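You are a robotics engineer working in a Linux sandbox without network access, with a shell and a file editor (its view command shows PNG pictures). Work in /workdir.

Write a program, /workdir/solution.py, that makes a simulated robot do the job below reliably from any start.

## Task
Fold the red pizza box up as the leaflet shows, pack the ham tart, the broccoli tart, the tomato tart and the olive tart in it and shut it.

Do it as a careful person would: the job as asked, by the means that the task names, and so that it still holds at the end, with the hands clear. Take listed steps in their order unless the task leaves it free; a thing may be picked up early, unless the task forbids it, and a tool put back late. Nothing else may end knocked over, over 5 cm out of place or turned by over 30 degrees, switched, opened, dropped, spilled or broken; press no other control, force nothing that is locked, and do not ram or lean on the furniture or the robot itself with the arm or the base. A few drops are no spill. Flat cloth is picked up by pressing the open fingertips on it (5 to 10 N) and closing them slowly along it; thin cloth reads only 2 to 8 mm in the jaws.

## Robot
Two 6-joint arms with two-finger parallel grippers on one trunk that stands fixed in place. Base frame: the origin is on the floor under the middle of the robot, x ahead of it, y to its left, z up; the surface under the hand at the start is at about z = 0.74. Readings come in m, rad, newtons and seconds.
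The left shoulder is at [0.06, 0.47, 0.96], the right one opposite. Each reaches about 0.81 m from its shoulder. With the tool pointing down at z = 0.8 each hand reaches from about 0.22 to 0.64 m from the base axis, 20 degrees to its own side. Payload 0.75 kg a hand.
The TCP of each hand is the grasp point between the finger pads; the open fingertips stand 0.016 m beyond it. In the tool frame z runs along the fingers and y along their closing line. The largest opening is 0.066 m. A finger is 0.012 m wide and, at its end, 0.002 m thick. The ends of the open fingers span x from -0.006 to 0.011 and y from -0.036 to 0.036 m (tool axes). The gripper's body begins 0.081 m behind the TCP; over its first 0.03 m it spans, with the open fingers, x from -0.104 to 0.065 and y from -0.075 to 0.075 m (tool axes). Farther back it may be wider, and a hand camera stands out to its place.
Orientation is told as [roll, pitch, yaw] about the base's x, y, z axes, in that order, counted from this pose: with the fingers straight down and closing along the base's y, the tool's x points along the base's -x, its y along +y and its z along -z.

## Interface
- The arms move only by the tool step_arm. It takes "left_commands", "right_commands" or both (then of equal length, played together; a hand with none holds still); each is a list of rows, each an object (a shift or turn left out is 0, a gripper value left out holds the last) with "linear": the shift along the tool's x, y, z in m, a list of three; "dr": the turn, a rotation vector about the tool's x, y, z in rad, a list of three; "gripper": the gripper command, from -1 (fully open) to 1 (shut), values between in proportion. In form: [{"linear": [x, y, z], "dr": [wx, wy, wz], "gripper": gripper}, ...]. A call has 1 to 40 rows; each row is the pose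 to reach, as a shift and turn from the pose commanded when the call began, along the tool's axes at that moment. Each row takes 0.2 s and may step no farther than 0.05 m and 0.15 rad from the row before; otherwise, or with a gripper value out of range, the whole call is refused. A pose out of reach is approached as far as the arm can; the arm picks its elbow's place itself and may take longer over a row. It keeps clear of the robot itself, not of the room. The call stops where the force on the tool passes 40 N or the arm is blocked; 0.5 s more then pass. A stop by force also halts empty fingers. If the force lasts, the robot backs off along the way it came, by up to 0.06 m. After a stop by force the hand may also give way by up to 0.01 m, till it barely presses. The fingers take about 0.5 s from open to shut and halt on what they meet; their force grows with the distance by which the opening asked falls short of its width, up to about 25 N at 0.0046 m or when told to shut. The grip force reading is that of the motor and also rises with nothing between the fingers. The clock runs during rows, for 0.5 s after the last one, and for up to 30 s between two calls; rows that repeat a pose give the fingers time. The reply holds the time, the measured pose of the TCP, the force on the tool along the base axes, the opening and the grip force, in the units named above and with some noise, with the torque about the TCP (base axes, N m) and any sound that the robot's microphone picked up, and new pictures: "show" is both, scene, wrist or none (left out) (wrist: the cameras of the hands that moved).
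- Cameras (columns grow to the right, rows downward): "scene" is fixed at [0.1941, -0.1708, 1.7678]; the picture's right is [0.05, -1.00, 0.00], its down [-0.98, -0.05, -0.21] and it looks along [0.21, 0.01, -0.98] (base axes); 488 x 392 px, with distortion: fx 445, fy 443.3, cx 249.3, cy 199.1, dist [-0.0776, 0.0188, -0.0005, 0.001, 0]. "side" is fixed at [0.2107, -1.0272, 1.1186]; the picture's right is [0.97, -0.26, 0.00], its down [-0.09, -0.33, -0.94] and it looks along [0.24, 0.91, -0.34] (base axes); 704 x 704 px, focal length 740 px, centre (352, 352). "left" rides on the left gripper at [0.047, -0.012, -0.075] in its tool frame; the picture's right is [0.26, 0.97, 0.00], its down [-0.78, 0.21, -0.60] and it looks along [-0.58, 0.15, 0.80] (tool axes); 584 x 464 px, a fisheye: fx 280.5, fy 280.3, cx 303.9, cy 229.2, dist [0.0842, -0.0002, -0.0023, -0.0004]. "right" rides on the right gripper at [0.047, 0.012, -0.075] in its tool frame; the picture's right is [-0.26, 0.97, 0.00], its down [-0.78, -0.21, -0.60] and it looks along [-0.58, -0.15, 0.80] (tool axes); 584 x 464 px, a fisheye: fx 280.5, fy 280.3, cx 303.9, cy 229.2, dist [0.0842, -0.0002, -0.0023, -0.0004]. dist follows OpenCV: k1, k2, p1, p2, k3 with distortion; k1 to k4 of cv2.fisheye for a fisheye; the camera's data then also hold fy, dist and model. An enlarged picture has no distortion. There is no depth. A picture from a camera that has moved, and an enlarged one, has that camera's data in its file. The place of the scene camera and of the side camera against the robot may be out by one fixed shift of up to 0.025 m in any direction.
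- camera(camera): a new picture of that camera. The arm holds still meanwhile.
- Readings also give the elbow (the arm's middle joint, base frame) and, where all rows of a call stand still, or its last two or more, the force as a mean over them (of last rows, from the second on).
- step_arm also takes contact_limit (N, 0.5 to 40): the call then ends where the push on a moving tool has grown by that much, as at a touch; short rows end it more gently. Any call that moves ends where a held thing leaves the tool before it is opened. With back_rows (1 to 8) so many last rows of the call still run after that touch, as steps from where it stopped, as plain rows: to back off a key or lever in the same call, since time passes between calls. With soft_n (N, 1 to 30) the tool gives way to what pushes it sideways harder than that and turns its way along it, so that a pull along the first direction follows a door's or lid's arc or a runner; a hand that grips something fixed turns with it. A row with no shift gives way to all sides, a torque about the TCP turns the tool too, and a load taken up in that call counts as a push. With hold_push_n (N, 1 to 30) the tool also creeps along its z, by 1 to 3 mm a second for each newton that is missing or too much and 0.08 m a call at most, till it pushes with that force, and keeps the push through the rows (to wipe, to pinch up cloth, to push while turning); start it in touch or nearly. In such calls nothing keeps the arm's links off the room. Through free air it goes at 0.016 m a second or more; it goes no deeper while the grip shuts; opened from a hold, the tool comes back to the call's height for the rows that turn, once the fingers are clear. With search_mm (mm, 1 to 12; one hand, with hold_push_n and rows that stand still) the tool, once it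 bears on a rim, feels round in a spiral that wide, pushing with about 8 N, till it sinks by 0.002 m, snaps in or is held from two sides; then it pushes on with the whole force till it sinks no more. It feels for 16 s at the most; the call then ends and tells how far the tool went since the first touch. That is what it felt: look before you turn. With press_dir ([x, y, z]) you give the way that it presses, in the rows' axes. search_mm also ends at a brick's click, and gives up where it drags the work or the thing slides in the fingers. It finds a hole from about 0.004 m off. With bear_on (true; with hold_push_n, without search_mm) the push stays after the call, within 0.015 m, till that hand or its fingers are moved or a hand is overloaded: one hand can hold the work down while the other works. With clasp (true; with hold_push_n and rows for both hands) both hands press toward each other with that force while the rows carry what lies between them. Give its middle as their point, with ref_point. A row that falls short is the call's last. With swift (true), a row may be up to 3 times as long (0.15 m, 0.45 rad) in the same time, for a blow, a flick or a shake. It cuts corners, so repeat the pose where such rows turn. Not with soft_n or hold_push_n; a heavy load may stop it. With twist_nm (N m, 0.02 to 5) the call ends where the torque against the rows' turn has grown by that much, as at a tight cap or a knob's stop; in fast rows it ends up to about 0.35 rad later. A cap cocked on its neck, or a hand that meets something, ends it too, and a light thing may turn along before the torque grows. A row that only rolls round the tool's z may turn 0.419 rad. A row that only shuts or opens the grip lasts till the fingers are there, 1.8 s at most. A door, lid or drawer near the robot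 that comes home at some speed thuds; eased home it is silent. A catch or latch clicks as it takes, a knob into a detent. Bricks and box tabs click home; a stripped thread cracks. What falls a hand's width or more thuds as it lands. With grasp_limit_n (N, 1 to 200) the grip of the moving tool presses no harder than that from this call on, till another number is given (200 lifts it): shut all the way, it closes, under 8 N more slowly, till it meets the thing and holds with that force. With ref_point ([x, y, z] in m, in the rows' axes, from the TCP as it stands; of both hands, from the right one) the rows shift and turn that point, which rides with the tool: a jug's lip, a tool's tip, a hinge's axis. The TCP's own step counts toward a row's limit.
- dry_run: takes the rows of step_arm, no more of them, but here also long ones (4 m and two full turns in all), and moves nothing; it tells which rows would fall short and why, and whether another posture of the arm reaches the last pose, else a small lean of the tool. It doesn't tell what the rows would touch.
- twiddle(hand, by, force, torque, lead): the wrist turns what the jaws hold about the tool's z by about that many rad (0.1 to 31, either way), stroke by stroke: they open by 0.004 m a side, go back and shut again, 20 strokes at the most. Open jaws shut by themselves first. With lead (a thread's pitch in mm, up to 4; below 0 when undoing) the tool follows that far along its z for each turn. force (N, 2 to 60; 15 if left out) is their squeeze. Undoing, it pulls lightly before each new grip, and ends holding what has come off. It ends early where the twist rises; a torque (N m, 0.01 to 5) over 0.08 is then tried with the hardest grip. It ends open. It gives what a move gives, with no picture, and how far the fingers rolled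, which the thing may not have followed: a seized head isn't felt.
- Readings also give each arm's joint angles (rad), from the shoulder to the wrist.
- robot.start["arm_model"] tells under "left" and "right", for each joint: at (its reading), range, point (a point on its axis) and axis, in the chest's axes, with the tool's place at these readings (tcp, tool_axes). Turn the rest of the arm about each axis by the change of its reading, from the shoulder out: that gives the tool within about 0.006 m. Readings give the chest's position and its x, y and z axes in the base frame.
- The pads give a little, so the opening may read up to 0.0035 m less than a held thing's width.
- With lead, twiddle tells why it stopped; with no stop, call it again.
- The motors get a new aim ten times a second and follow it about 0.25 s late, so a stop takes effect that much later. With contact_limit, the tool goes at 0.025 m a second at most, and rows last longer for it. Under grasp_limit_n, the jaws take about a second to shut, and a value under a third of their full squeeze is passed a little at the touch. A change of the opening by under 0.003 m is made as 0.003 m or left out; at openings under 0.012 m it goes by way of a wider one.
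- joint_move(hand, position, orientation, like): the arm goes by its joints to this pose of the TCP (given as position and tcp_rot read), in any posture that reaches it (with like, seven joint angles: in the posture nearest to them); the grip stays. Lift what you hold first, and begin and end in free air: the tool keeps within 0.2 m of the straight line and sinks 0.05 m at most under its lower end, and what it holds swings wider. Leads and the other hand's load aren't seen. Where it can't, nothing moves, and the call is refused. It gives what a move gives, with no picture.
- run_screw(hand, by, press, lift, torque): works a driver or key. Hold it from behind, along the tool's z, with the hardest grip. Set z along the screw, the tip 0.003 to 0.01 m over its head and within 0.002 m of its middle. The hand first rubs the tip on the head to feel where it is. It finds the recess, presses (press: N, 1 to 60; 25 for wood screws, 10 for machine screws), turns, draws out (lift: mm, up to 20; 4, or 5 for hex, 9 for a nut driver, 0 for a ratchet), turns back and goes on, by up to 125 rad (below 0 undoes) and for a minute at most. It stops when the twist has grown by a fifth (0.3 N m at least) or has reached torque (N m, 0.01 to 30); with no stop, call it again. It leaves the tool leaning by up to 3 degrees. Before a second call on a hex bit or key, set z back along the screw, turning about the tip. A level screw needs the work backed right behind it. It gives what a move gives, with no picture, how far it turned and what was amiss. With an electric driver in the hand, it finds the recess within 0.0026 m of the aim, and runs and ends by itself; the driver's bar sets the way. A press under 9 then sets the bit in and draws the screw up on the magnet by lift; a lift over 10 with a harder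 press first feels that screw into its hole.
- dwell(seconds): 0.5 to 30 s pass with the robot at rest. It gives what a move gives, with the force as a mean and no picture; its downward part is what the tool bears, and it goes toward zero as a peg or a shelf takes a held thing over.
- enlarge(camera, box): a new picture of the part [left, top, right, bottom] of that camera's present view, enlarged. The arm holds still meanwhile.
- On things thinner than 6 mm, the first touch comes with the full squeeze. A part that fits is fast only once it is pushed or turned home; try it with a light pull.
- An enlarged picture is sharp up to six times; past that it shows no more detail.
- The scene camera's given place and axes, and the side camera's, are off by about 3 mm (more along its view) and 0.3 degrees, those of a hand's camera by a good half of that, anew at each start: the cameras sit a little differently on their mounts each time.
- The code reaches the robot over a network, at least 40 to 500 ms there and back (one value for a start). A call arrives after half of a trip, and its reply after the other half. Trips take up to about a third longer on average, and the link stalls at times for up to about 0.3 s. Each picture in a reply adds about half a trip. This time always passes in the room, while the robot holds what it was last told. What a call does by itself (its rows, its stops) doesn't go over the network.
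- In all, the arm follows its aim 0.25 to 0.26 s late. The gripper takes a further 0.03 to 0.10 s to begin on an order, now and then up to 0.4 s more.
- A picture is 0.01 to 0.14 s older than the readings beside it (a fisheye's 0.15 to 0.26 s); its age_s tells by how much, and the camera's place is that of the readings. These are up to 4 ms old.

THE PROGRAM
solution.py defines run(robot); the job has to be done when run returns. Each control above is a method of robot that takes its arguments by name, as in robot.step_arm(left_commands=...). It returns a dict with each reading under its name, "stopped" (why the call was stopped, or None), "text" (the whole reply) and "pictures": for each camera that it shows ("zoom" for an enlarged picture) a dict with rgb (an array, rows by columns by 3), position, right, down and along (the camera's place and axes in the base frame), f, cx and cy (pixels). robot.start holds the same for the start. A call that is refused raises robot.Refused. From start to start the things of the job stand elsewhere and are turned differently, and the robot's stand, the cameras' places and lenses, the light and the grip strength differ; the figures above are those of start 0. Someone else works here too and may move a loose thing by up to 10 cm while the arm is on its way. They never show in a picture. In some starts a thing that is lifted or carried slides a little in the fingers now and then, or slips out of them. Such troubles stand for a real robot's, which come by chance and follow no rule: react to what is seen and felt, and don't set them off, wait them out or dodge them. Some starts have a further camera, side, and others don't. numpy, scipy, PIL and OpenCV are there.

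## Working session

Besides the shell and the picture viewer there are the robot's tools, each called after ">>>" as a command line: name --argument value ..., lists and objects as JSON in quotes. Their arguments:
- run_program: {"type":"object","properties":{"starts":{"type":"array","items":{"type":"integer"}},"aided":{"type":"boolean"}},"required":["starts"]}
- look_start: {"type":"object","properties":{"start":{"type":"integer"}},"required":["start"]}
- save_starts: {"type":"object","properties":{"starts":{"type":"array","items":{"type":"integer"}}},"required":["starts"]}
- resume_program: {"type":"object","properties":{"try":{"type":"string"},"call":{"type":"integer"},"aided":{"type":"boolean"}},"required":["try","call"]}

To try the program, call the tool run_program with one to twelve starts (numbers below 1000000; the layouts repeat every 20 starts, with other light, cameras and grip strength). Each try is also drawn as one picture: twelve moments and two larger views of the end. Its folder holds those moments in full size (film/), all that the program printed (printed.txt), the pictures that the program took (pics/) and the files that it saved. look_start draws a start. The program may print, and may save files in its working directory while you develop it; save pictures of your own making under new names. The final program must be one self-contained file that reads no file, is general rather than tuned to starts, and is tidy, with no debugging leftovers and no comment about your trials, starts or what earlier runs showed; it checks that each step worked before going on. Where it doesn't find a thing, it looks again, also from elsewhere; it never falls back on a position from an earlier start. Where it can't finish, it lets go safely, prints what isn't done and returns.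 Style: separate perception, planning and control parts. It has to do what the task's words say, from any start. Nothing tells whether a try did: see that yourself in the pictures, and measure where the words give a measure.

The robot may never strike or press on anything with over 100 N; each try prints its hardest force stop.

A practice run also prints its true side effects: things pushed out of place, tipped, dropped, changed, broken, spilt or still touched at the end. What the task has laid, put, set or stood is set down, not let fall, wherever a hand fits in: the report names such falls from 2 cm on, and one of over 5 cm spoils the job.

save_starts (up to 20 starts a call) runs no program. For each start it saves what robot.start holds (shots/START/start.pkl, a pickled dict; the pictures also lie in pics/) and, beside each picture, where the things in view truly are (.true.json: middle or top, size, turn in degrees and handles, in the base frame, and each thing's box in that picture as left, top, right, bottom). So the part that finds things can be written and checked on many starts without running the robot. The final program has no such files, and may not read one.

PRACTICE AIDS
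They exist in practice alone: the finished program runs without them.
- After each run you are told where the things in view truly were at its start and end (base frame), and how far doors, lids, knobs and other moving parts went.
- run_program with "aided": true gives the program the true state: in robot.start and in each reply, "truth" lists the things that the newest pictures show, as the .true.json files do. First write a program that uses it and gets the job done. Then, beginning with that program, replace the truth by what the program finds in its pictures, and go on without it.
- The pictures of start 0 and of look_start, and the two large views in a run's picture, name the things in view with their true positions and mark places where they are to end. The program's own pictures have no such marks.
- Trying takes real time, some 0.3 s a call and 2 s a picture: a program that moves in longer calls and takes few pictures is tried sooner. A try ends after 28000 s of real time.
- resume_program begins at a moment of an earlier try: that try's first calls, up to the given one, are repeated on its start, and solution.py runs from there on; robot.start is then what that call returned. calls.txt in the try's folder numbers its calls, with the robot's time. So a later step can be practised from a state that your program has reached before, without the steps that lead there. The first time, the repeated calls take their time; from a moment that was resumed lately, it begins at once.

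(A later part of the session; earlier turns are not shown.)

View /workdir/tmp/scenes0.png

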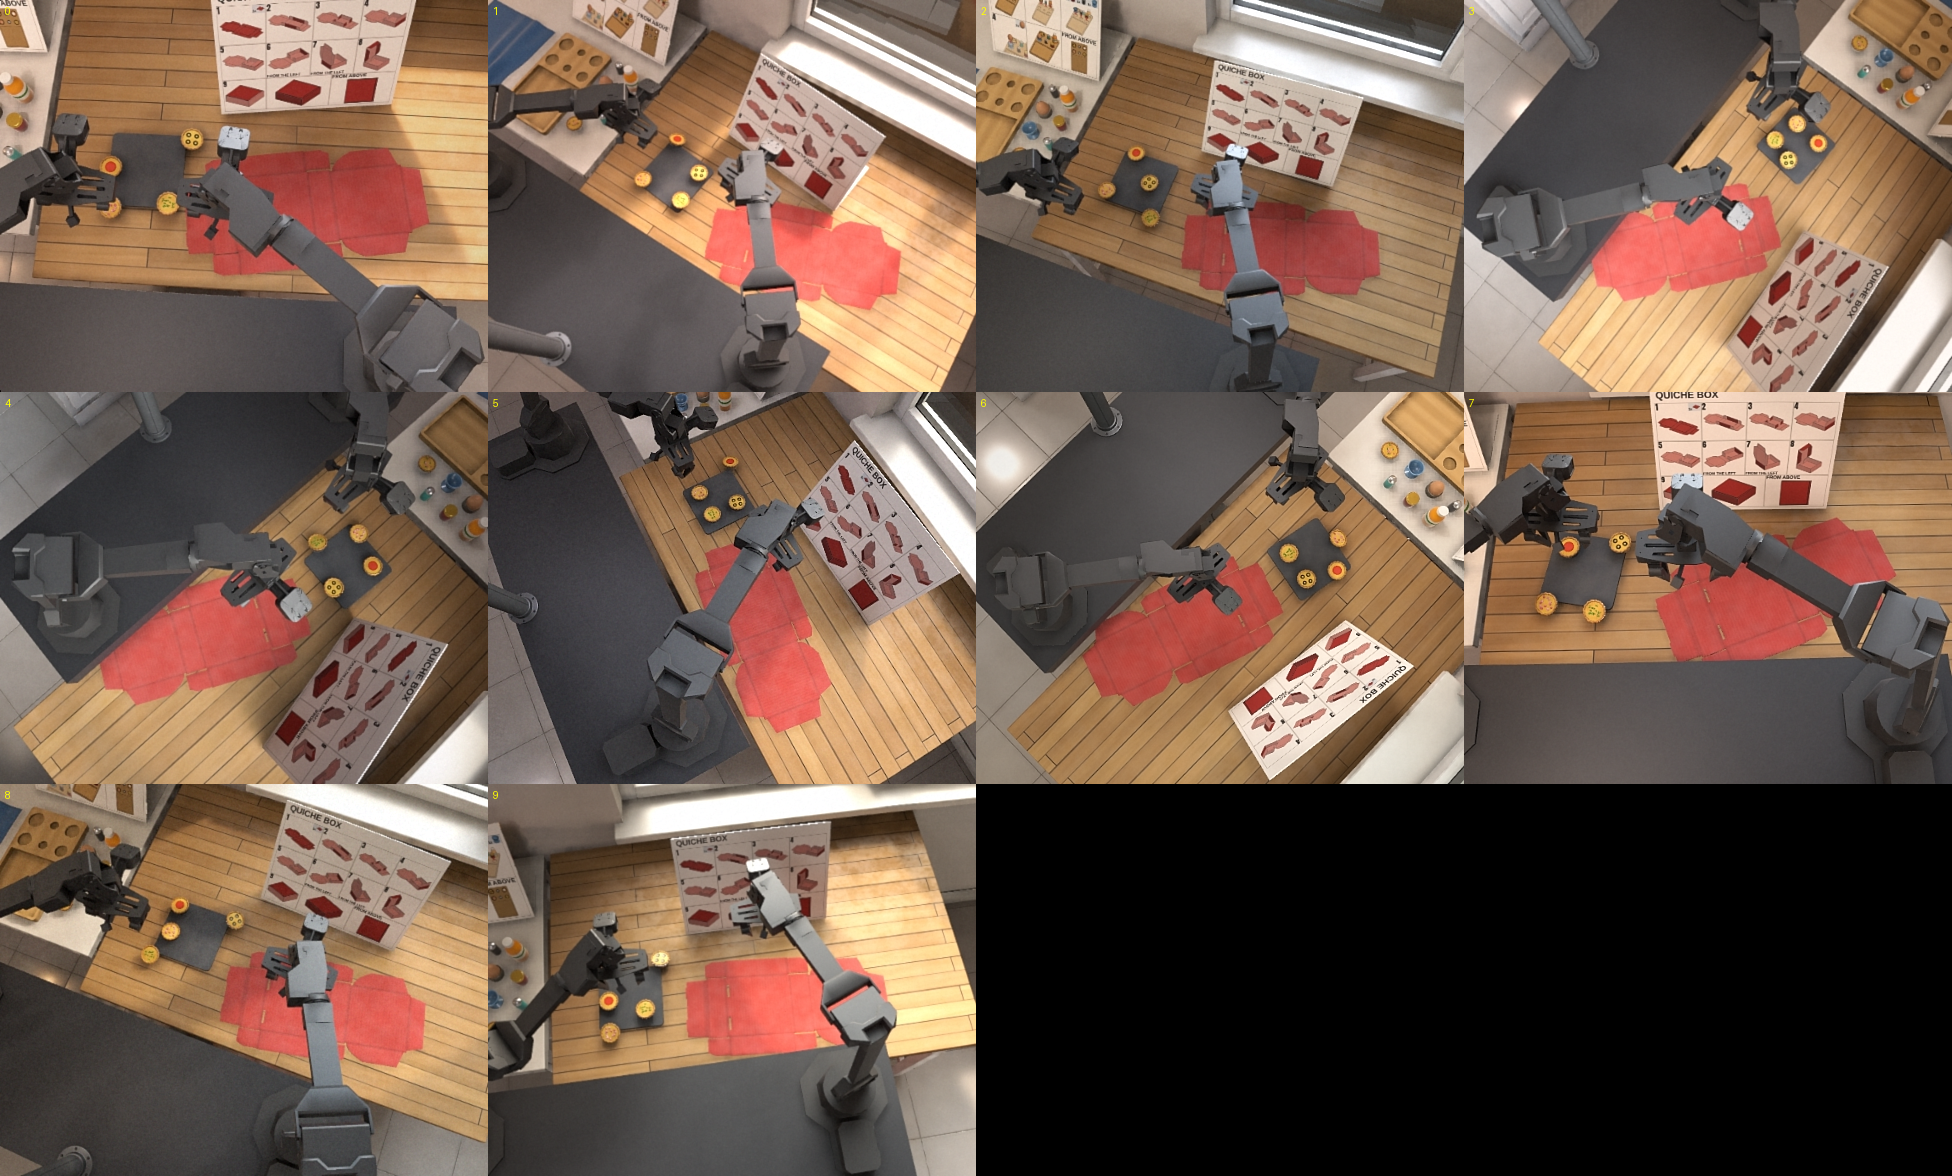

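View /workdir/tmp/scenes1.png

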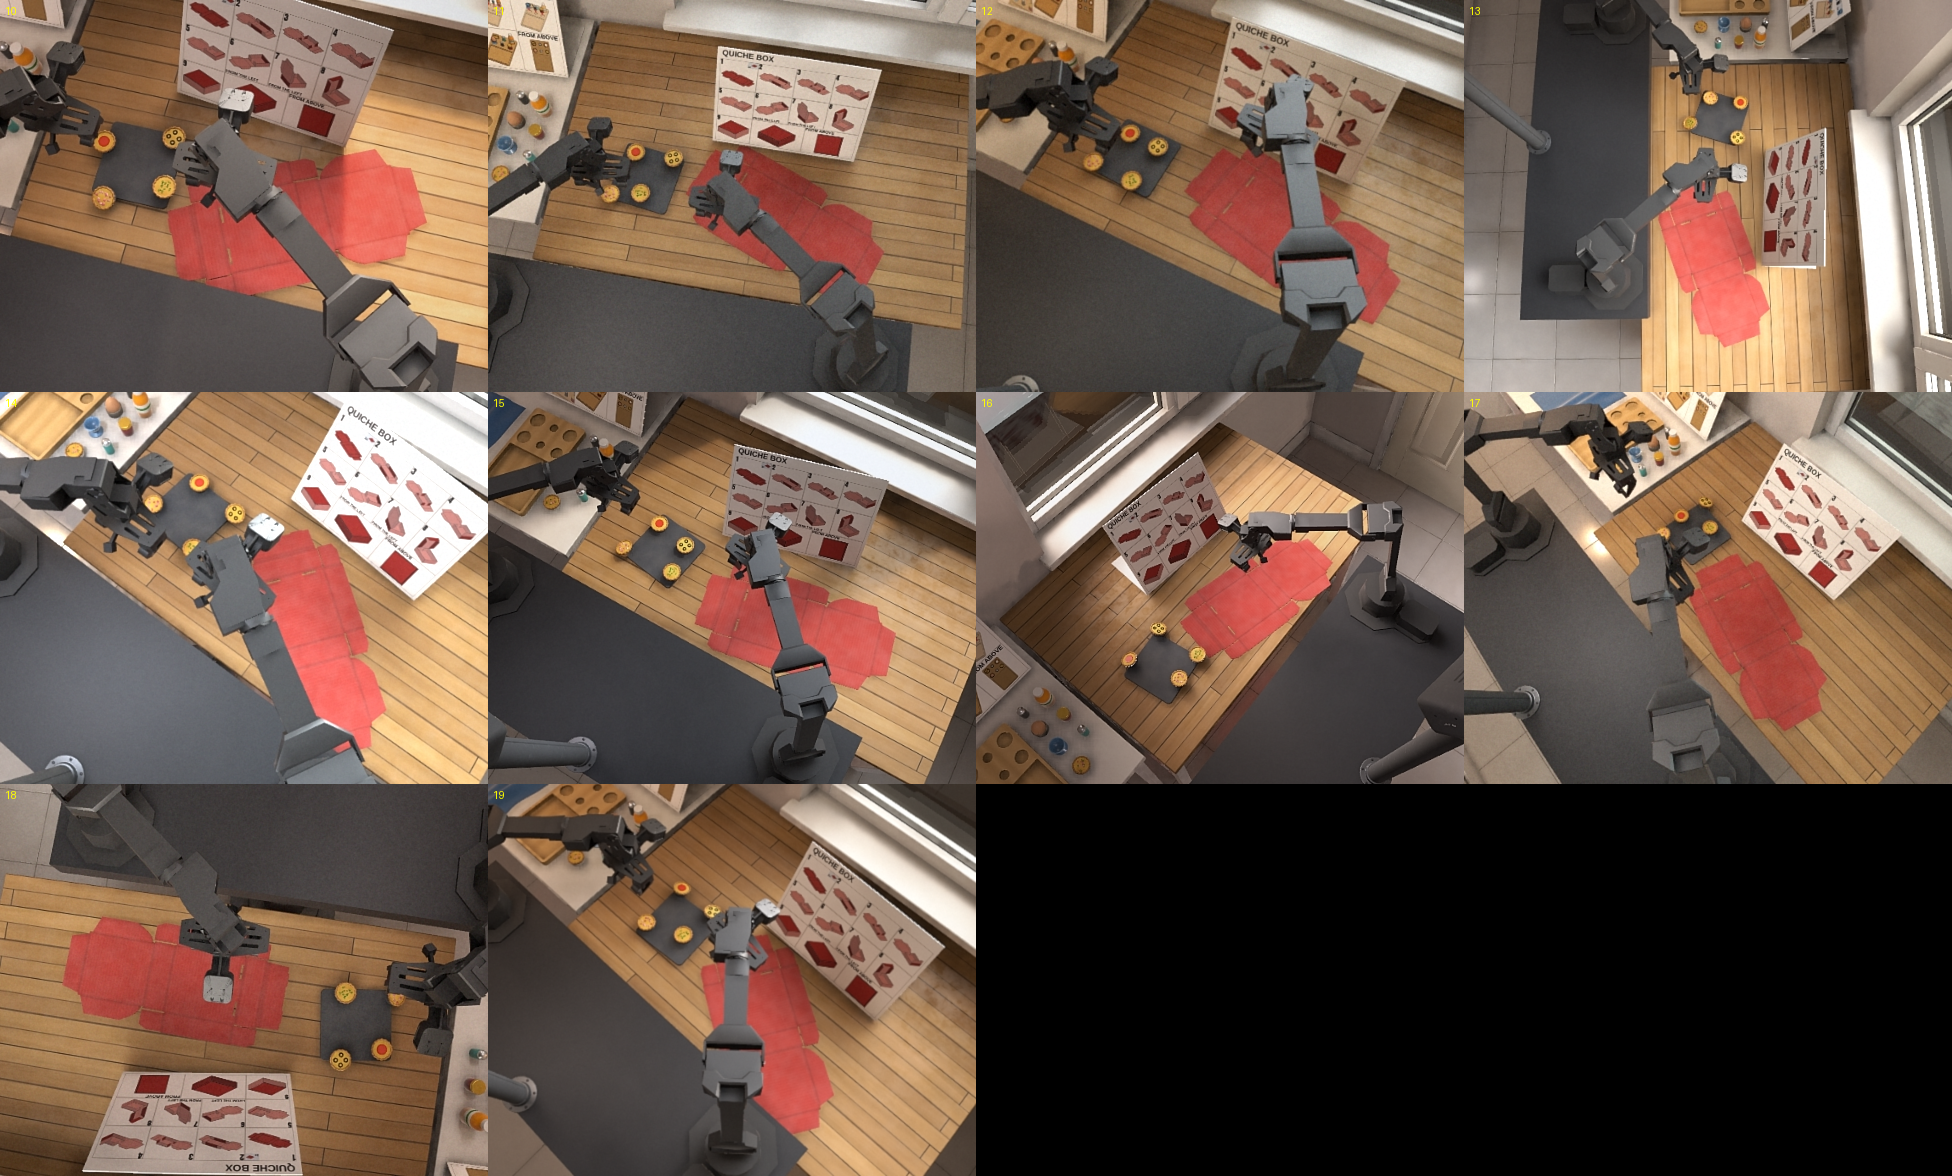

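```bash
cd /workdir && cat > solution.py <<'EOF'
import json, pickle, numpy as np
from PIL import Image
def run(robot):
    print(json.dumps(robot.start.get("truth"), indent=0).replace("\n"," "))
    print([a for a in dir(robot) if not a.startswith('_')])
    r=robot.enlarge(camera="scene", box=[200,0,420,120])
    print(r['text'])
    print({k:v for k,v in r['pictures']['zoom'].items() if k!='rgb'}, r['pictures']['zoom']['rgb'].shape)
    r=robot.enlarge(camera="right", box=[180,250,460,464])
    print({k:v for k,v in r['pictures']['zoom'].items() if k!='rgb'}, r['pictures']['zoom']['rgb'].shape)
    r=robot.enlarge(camera="scene", box=[210,0,310,80])
    r=robot.enlarge(camera="scene", box=[310,0,410,80])
    r=robot.enlarge(camera="scene", box=[210,40,310,120])
    r=robot.enlarge(camera="scene", box=[310,40,410,120])
    rows=[{"linear":[0.0,-0.03*i,-0.0*i]} for i in range(1,20)]
    r=robot.dry_run(right_commands=rows)
    print(r['text'])
    r=robot.step_arm(right_commands=rows, show="both")
    print(r['text'])
    print(r.keys())
    r=robot.enlarge(camera="scene", box=[170,130,440,290])
    r=robot.enlarge(camera="scene", box=[170,140,320,290])
    r=robot.enlarge(camera="scene", box=[290,130,440,280])
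    r=robot.enlarge(camera="scene", box=[90,120,210,230])
EOF
```

```text
(no output)
```

>>> run_program --starts '[0]' --aided true

```text
start 0: the program ran to its end; ended at 10 s after 12 calls; force stops 0; side effects: none; picture: runs/002_start0/film.png
truly, at the start (base frame, m): red pizza box middle [0.376, -0.22, 0.741], turned -171.0 degrees; ham tart middle [0.365, 0.156, 0.758], turned 80.0 degrees; red pizza box inside top [0.376, -0.221, 0.743], turned -171.0 degrees; broccoli tart middle [0.377, 0.021, 0.759], turned 151.0 degrees; tomato tart middle [0.457, 0.164, 0.759], turned 106.0 degrees; olive tart middle [0.536, -0.019, 0.756], turned -139.0 degrees; red pizza box front wall middle [0.358, -0.103, 0.741], turned to -0.0 degrees (shut 90.0, open 0.0); red pizza box wall top middle [0.354, -0.073, 0.741], turned to -0.0 degrees (shut 90.0, open 0.0); red pizza box right front ear middle [0.247, -0.121, 0.741], turned to -0.0 degrees (shut 90.0, open 0.0); red pizza box inner wall middle [0.349, -0.044, 0.741], turned to -0.0 degrees (shut 90.0, open 0.0); red pizza box right side middle [0.264, -0.237, 0.741], turned to 0.0 degrees (shut 90.0, open 0.0); serving slate middle [0.46, 0.085, 0.744], turned -90.0 degrees; red pizza box left front ear middle [0.47, -0.087, 0.741], turned to -0.0 degrees (shut 90.0, open 0.0); red pizza box left side middle [0.488, -0.203, 0.741], turned to 0.0 degrees (shut 90.0, open 0.0); red pizza box back wall middle [0.394, -0.337, 0.741], turned to -0.0 degrees (shut 90.0, open 0.0); red pizza box right back ear middle [0.282, -0.353, 0.741], turned to 0.0 degrees (shut 90.0, open 0.0)
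truly, at the end (base frame, m): red pizza box middle [0.376, -0.22, 0.741], turned -171.0 degrees; ham tart middle [0.365, 0.156, 0.758], turned 80.0 degrees; red pizza box inside top [0.376, -0.221, 0.743], turned -171.0 degrees; broccoli tart middle [0.377, 0.021, 0.759], turned 151.0 degrees; tomato tart middle [0.457, 0.164, 0.759], turned 106.0 degrees; olive tart middle [0.536, -0.019, 0.756], turned -139.0 degrees; serving slate middle [0.46, 0.085, 0.744], turned -90.0 degrees; red pizza box lid flap middle [0.427, -0.556, 0.741], turned to 0.0 degrees (shut 90.0, open 0.0); red pizza box inner wall middle [0.349, -0.044, 0.741], turned to -0.0 degrees (shut 90.0, open 0.0); red pizza box wall top middle [0.354, -0.073, 0.741], turned to -0.0 degrees (shut 90.0, open 0.0); red pizza box right lid wing middle [0.31, -0.467, 0.741], turned to 0.0 degrees (shut 90.0, open 0.0); red pizza box front wall middle [0.358, -0.103, 0.741], turned to -0.0 degrees (shut 90.0, open 0.0); red pizza box left front ear middle [0.47, -0.087, 0.741], turned to -0.0 degrees (shut 90.0, open 0.0); red pizza box lid middle [0.411, -0.448, 0.741], turned to 0.0 degrees (shut 90.0, open 0.0); red pizza box right front ear middle [0.247, -0.121, 0.741], turned to -0.0 degrees (shut 90.0, open 0.0); small salt pot middle [0.48, 0.41, 0.766], turned 90.0 degrees
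truly, parts that move: red pizza box front wall turns from 90 (shut) to 0 (open) degrees: -0 at the start, -0 to -0 on the way, -0 at the end; red pizza box wall top turns from 90 (shut) to 0 (open) degrees: -0 at the start, -0 to -0 on the way, -0 at the end; red pizza box right front ear turns from 90 (shut) to 0 (open) degrees: -0 at the start, -0 to -0 on the way, -0 at the end; red pizza box inner wall turns from 90 (shut) to 0 (open) degrees: -0 at the start, -0 to -0 on the way, -0 at the end; red pizza box right side turns from 90 (shut) to 0 (open) degrees: 0 at the start, 0 to 0 on the way, 0 at the end; red pizza box left front ear turns from 90 (shut) to 0 (open) degrees: -0 at the start, -0 to -0 on the way, -0 at the end; red pizza box left side turns from 90 (shut) to 0 (open) degrees: 0 at the start, 0 to 0 on the way, 0 at the end; red pizza box back wall turns from 90 (shut) to 0 (open) degrees: -0 at the start, -0 to -0 on the way, -0 at the end
 -0.115, 0.741 ], "now": -0.0, "shut_open": [ 90.0, 0.0 ] }, { "name": "red pizza box left side", "centre": [ 0.488, -0.203, 0.741 ], "moves": "turns", "axis": [ 0.15, -0.99, 0.0 ], "pivot": [ 0.462, -0.207, 0.741 ], "now": 0.0, "shut_open": [ 90.0, 0.0 ] }, { "name": "red pizza box back wall", "centre": [ 0.394, -0.337, 0.741 ], "moves": "turns", "axis": [ -0.99, -0.15, 0.0 ], "pivot": [ 0.39, -0.31, 0.741 ], "now": -0.0, "shut_open": [ 90.0, 0.0 ] }, { "name": "red pizza box right back ear", "centre": [ 0.282, -0.353, 0.741 ], "handles": [ [ 0.29, -0.375, 0.741 ] ], "moves": "turns", "axis": [ -0.99, -0.15, 0.0 ], "pivot": [ 0.277, -0.324, 0.741 ], "now": 0.0, "shut_open": [ 90.0, 0.0 ] } ]
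['Refused', 'start']
2.17 times; it has an f, cx and cy of its own
{'position': array([ 0.1941, -0.1708,  1.7678]), 'right': array([ 0.05  , -0.9987,  0.    ]), 'down': array([-0.9772, -0.049 , -0.2066]), 'along': array([ 0.2063,  0.0103, -0.9784]), 'f': 965.0, 'cx': 108.7, 'cy': 451.5, 'age_s': 0.074} (392, 488, 3)
{'position': array([ 0.282 , -0.1185,  1.0633]), 'right': array([ 0.255 ,  0.9668, -0.0133]), 'down': array([ 0.7803, -0.1977,  0.5933]), 'along': array([ 0.5711, -0.1617, -0.8048]), 'f': 439.4, 'cx': 252.3, 'cy': 26.0, 'age_s': 0.197} (584, 584, 3)
every row is in reach
time: 7.7
left_position: [0.3312, 0.1256, 0.9929]
left_tcp_rot: [0.01, 0.011, 0.0]
left_contact_force: [-4.2, 5.5, -3.7]
left_ft_torque: [-0.17, -0.28, 0.03]
left_width: 0.066
left_grip_force: 0.0
left_joint angles: [0.902, 0.291, 0.0, 1.403, 0.002, 1.461, 0.902]
left_elbow: [0.1491, 0.3571, 1.2301]
right_position: [0.3273, -0.6969, 0.9886]
right_tcp_rot: [0.012, 0.002, 0.002]
right_contact_force: [-7.7, 6.2, -4.2]
right_ft_torque: [-0.2, -0.15, 0.0]
right_width: 0.066
right_grip_force: 0.0
right_joint angles: [-0.709, 0.005, 0.0, 1.806, 0.007, 1.34, -0.712]
right_elbow: [0.1058, -0.5098, 1.2602]
right joints allow a turn about the tool's z of: [3.665, -2.269]
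chest position: [0.0002, -0.0002, 0.9599]
chest axes: [[1.0, 0.0, 0.0], [0.0, 1.0, 0.0], [0.0, 0.0, 1.0]]
dict_keys(['stopped', 'text', 'time', 'left_position', 'left_tcp_rot', 'left_contact_force', 'left_ft_torque', 'left_width', 'left_grip_force', 'left_joint angles', 'left_elbow', 'right_position', 'right_tcp_rot', 'right_contact_force', 'right_ft_torque', 'right_width', 'right_grip_force', 'right_joint angles', 'right_elbow', "right joints allow a turn about the tool's z of", 'chest position', 'chest axes', 'truth', 'pictures'])
```

```bash
cd /workdir && ls -R runs | head -80; cat runs/002_start0/calls.txt | cut -c1-200
```

```text
runs:
002_start0

runs/002_start0:
calls.txt
film
film.png
pics
printed.txt
solution.py

runs/002_start0/film:
00_0s.png
01_0s.png
02_0s.png
03_8s.png
04_8s.png
05_8s.png
06_8s.png
07_8s.png
08_8s.png
09_10s.png
10_10s.png
11_10s.png

runs/002_start0/pics:
000_left.json
000_left.png
000_right.json
000_right.png
000_scene.json
000_scene.png
000_side.json
000_side.png
001_zoom.json
001_zoom.png
002_zoom.json
002_zoom.png
003_zoom.json
003_zoom.png
004_zoom.json
004_zoom.png
005_zoom.json
005_zoom.png
006_zoom.json
006_zoom.png
008_right.json
008_right.png
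008_scene.json
008_scene.png
009_zoom.json
009_zoom.png
010_zoom.json
010_zoom.png
011_zoom.json
011_zoom.png
012_zoom.json
012_zoom.png
1 0.2 s enlarge
2 0.7 s enlarge
3 1.2 s enlarge
4 1.6 s enlarge
5 2.1 s enlarge
6 2.6 s enlarge
7 3.1 s dry_run
8 7.7 s step_arm
9 8.4 s enlarge
10 8.9 s enlarge
11 9.4 s enlarge
12 9.8 s enlarge
```

View /workdir/runs/002_start0/film.png

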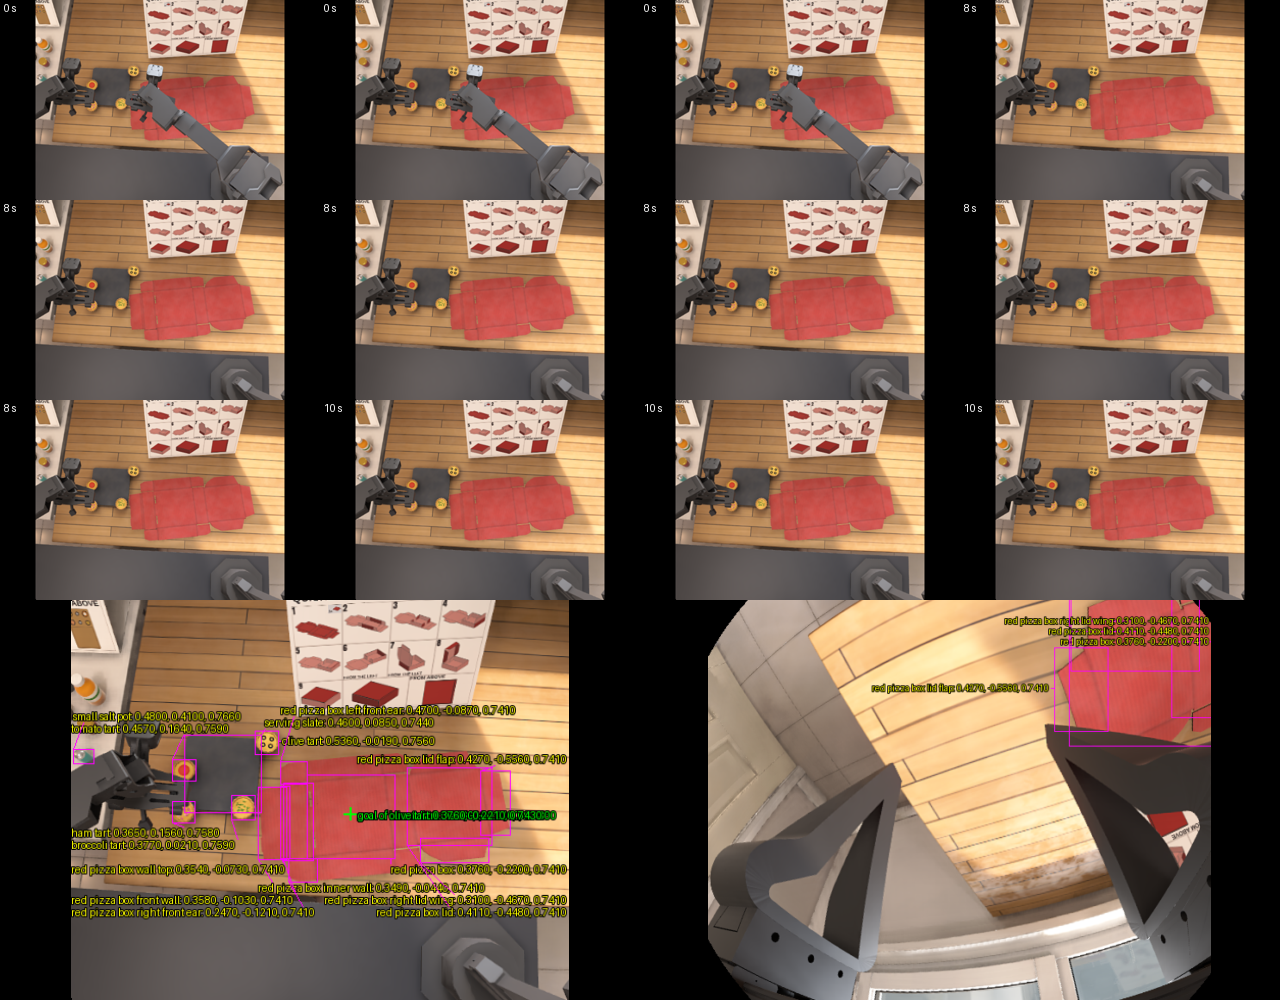

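```bash
cd /workdir && python3 -c "
from PIL import Image
p='runs/002_start0/pics/'
W=Image.new('RGB',(976,784))
for i,k in enumerate([3,4,5,6]): W.paste(Image.open(p+f'{k:03d}_zoom.png'),((i%2)*488,(i//2)*392))
W=W.resize((1464,1176),Image.LANCZOS); W.save('tmp/a.png')
W=Image.new('RGB',(976,784))
for i,k in enumerate([9,12,10,11]): W.paste(Image.open(p+f'{k:03d}_zoom.png'),((i%2)*488,(i//2)*392))
W=W.resize((1464,1176),Image.LANCZOS); W.save('tmp/b.png')
"
```

```text
(no output)
```

View /workdir/tmp/a.png

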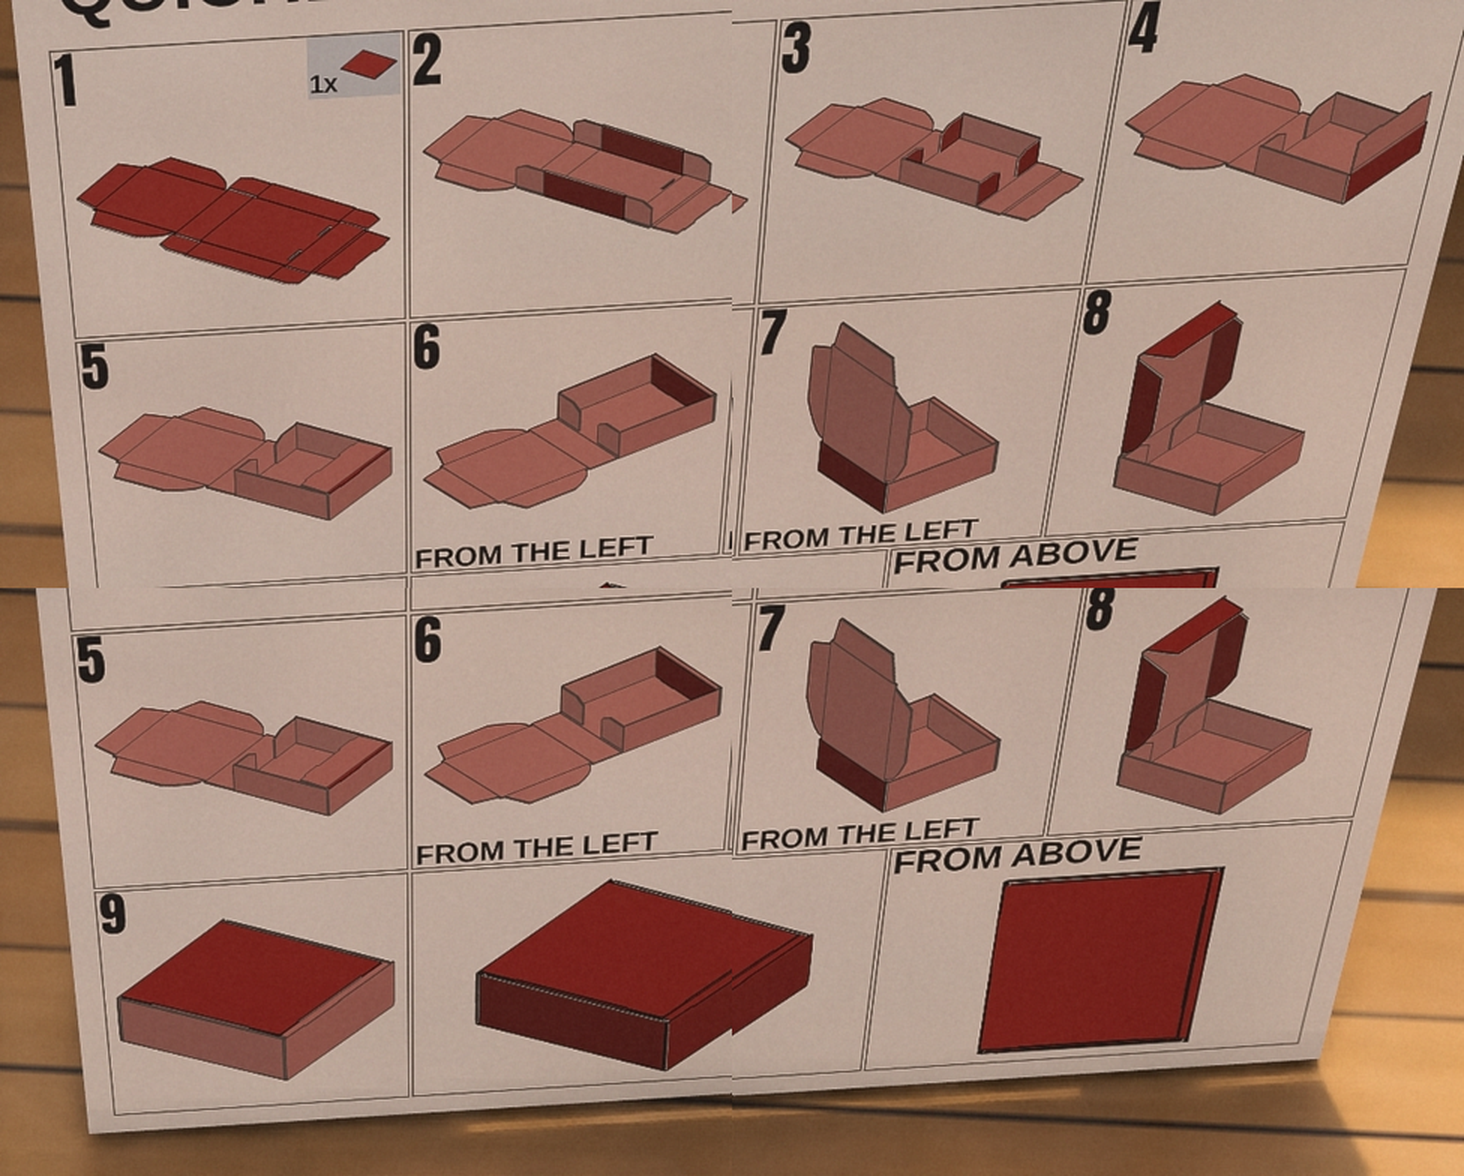

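View /workdir/tmp/b.png

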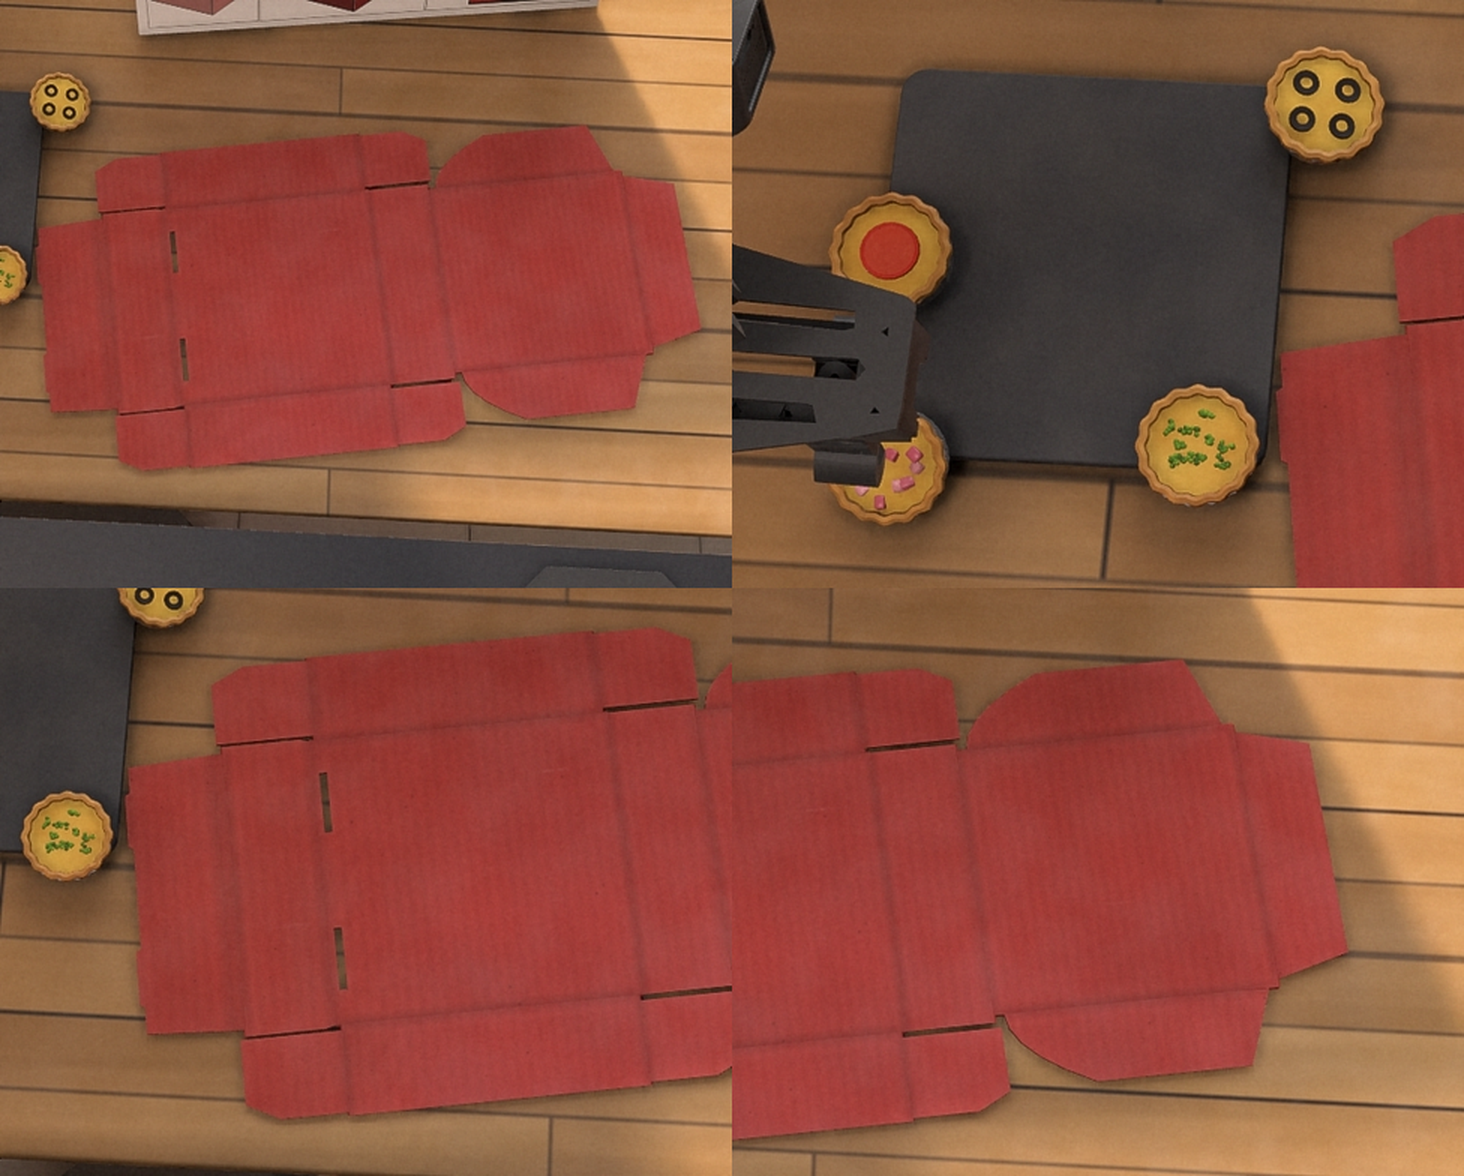

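```bash
cd /workdir && cat > tmp/geo.py <<'EOF'
import json,numpy as np,collections
np.set_printoptions(precision=4,suppress=True)
acc=collections.defaultdict(list)
other=collections.defaultdict(list)
for s in range(20):
    T={}
    for c in ['scene','side','left','right']:
        for t in json.load(open(f'shots/{s}/pics/000_{c}.true.json'))['things']: T[t['name']]=t
    b=T['red pizza box']; c=np.array(b['centre'])
    # refine yaw using pivots
    a=np.radians(b['yaw']+180)
    R=np.array([[np.cos(a),-np.sin(a),0],[np.sin(a),np.cos(a),0],[0,0,1]])
    for n,t in T.items():
        if 'pivot' in t:
            acc[n,'centre'].append(R.T@(np.array(t['centre'])-c)); acc[n,'pivot'].append(R.T@(np.array(t['pivot'])-c)); acc[n,'axis'].append(R.T@np.array(t['axis']))
            if 'handles' in t: acc[n,'handle'].append(R.T@(np.array(t['handles'][0])-c))
            other[n].append(tuple(t['shut_open']))
for k in sorted(acc): print(k,len(acc[k]),np.mean(acc[k],0)*1000,np.std(acc[k],0)*1000)
print({k:set(v) for k,v in other.items()})
EOF
python3 tmp/geo.py; cat runs/002_start0/pics/010_zoom.json; python3 -c "import mujoco;print(mujoco.__version__)"
```

```text
('red pizza box back wall', 'axis') 19 [-999.3243    0.348     0.    ] [2.639 6.619 0.   ]
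('red pizza box back wall', 'centre') 19 [   0.0117 -118.2427    0.    ] [0.5565 0.4308 0.    ]
('red pizza box back wall', 'pivot') 19 [ -0.0288 -91.5417   0.    ] [0.5341 0.5014 0.    ]
('red pizza box front wall', 'axis') 20 [999.3231  -0.2676   0.    ] [2.5722 6.461  0.    ]
('red pizza box front wall', 'centre') 20 [ -0.1171 118.2686   0.    ] [0.8193 0.3382 0.    ]
('red pizza box front wall', 'pivot') 20 [-0.0767 91.6861  0.    ] [0.6186 0.4196 0.    ]
('red pizza box inner wall', 'axis') 19 [999.4543  -0.8867   0.    ] [2.5729 6.0228 0.    ]
('red pizza box inner wall', 'centre') 19 [ -0.0743 177.6434   0.    ] [0.9003 0.4245 0.    ]
('red pizza box inner wall', 'handle') 19 [  0.2181 195.6403   0.    ] [0.9825 0.3483 0.    ]
('red pizza box inner wall', 'pivot') 19 [  0.0641 151.5328   0.    ] [0.93  0.371 0.   ]
('red pizza box left back ear', 'axis') 8 [-998.8958    0.2535    0.    ] [2.2113 8.0419 0.    ]
('red pizza box left back ear', 'centre') 8 [ 112.7502 -117.4324    0.    ] [0.6375 0.5936 0.    ]
('red pizza box left back ear', 'handle') 8 [ 102.3033 -140.0917    0.    ] [0.9589 0.42   0.    ]
('red pizza box left back ear', 'pivot') 8 [113.4693 -88.3283   0.    ] [0.567  0.5064 0.    ]
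('red pizza box left front ear', 'axis') 18 [998.9539  -0.4382   0.    ] [2.4471 6.789  0.    ]
('red pizza box left front ear', 'centre') 18 [112.8864 117.6392   0.    ] [0.7659 0.7455 0.    ]
('red pizza box left front ear', 'handle') 18 [102.37   140.2619   0.    ] [0.854  0.6056 0.    ]
('red pizza box left front ear', 'pivot') 18 [113.7104  88.3034   0.    ] [0.5953 0.7028 0.    ]
('red pizza box left side', 'axis') 19 [  -0.3484 -999.1482    0.    ] [6.6189 2.5205 0.    ]
('red pizza box left side', 'centre') 19 [113.1099   0.0432   0.    ] [0.2941 0.6983 0.    ]
('red pizza box left side', 'pivot') 19 [86.5139 -0.0074  0.    ] [0.3117 0.5424 0.    ]
('red pizza box lid', 'axis') 2 [-999.7373   -6.3821    0.    ] [2.9084 5.1141 0.    ]
('red pizza box lid', 'centre') 2 [   0.9254 -231.5737    0.    ] [1.111  0.1934 0.    ]
('red pizza box lid', 'pivot') 2 [   0.7569 -145.0613    0.    ] [0.364  0.0243 0.    ]
('red pizza box right back ear', 'axis') 12 [-999.3736    0.2189    0.    ] [2.7956 6.0174 0.    ]
('red pizza box right back ear', 'centre') 12 [-113.1536 -117.5783    0.    ] [0.4114 0.6515 0.    ]
('red pizza box right back ear', 'handle') 12 [-108.7551 -140.1374    0.    ] [0.6037 0.8385 0.    ]
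('red pizza box right back ear', 'pivot') 12 [-113.8028  -88.2209    0.    ] [0.5879 0.8072 0.    ]
('red pizza box right front ear', 'axis') 19 [999.1207  -0.6743   0.    ] [2.4791 6.3744 0.    ]
('red pizza box right front ear', 'centre') 19 [-112.7694  117.5477    0.    ] [0.7777 0.6522 0.    ]
('red pizza box right front ear', 'handle') 19 [-108.7257  140.2374    0.    ] [0.7796 0.8932 0.    ]
('red pizza box right front ear', 'pivot') 19 [-113.7949   88.4082    0.    ] [0.6402 0.6784 0.    ]
('red pizza box right lid wing', 'axis') 2 [  -1.2679 1002.6457    0.    ] [0. 0. 0.]
('red pizza box right lid wing', 'centre') 2 [-102.2262 -235.2622    0.    ] [0.7032 0.0739 0.    ]
('red pizza box right lid wing', 'handle') 2 [-118.4724 -247.7747    0.    ] [0.6293 0.7771 0.    ]
('red pizza box right lid wing', 'pivot') 2 [ -81.9444 -231.7059    0.    ] [0.7032 0.0739 0.    ]
('red pizza box right side', 'axis') 20 [  0.2676 999.3231   0.    ] [6.461  2.5722 0.    ]
('red pizza box right side', 'centre') 20 [-113.1347   -0.1283    0.    ] [0.3652 0.7334 0.    ]
('red pizza box right side', 'pivot') 20 [-86.4238   0.0944   0.    ] [0.4122 0.7441 0.    ]
('red pizza box wall top', 'axis') 20 [999.3231  -0.2676   0.    ] [2.5722 6.461  0.    ]
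('red pizza box wall top', 'centre') 20 [  0.0061 148.2531   0.    ] [0.9998 0.4222 0.    ]
('red pizza box wall top', 'pivot') 20 [  0.136 144.663   0.   ] [0.7668 0.401  0.    ]
{'red pizza box front wall': {(90.0, 0.0)}, 'red pizza box wall top': {(90.0, 0.0)}, 'red pizza box right front ear': {(90.0, 0.0)}, 'red pizza box inner wall': {(90.0, 0.0)}, 'red pizza box right side': {(90.0, 0.0)}, 'red pizza box left front ear': {(90.0, 0.0)}, 'red pizza box left side': {(90.0, 0.0)}, 'red pizza box back wall': {(90.0, 0.0)}, 'red pizza box right back ear': {(90.0, 0.0)}, 'red pizza box left back ear': {(90.0, 0.0)}, 'red pizza box right lid wing': {(90.0, 0.0)}, 'red pizza box lid': {(90.0, 0.0)}}
{"position": [0.1941, -0.1708, 1.7678], "right": [0.05, -0.9987, 0.0], "down": [-0.9772, -0.049, -0.2066], "along": [0.2063, 0.0103, -0.9784], "f": 1151.3, "cx": 255.4, "cy": 154.0, "age_s": 0.069}3.10.0
```

```bash
cd /workdir && cat > tmp/rect.py <<'EOF'
import json,numpy as np,cv2
def load(p):
    d=json.load(open(p+'.json')); d={k:(np.array(v) if isinstance(v,list) else v) for k,v in d.items()}; d['rgb']=cv2.imread(p+'.png'); return d
def proj(c,P):
    q=P-c['position']; x=q@c['right']; y=q@c['down']; z=q@c['along']
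    return np.stack([c['f']*x/z+c['cx'],c['f']*y/z+c['cy']],-1)
a=np.radians(8.7); c0=np.array([0.3762,-0.220,0.7425])
R=np.array([[np.cos(a),-np.sin(a),0],[np.sin(a),np.cos(a),0],[0,0,1]])
S=3
U=np.arange(-160*S,160*S)/S/1000; V=np.arange(-380*S,230*S)/S/1000
vv,uu=np.meshgrid(V[::-1],U[::-1])
P=c0+np.stack([uu,vv,0*uu],-1)@R.T
out=np.zeros(P.shape,np.uint8)
for k in ['011','010']:
    c=load(f'runs/002_start0/pics/{k}_zoom'); m=proj(c,P).astype(np.float32)
    im=cv2.remap(c['rgb'],m[...,0],m[...,1],cv2.INTER_CUBIC); ok=(m[...,0]>1)&(m[...,0]<486)&(m[...,1]>1)&(m[...,1]<390)
    out[ok]=im[ok]
np.save('tmp/rect.npy',out)
g=out.copy()
for v in range(-380,230,20):
    x=int((230-v)*S)-1; cv2.line(g,(x,0),(x,12),(255,255,255),1); cv2.putText(g,str(v),(x-12,26),0,0.4,(255,255,255))
for u in range(-160,160,20):
    y=int((160-u)*S)-1; cv2.line(g,(0,y),(12,y),(255,255,255),1); cv2.putText(g,str(u),(14,y+4),0,0.4,(255,255,255))
cv2.imwrite('tmp/a.png',g)
EOF
python3 tmp/rect.py
```

```text
(no output)
```

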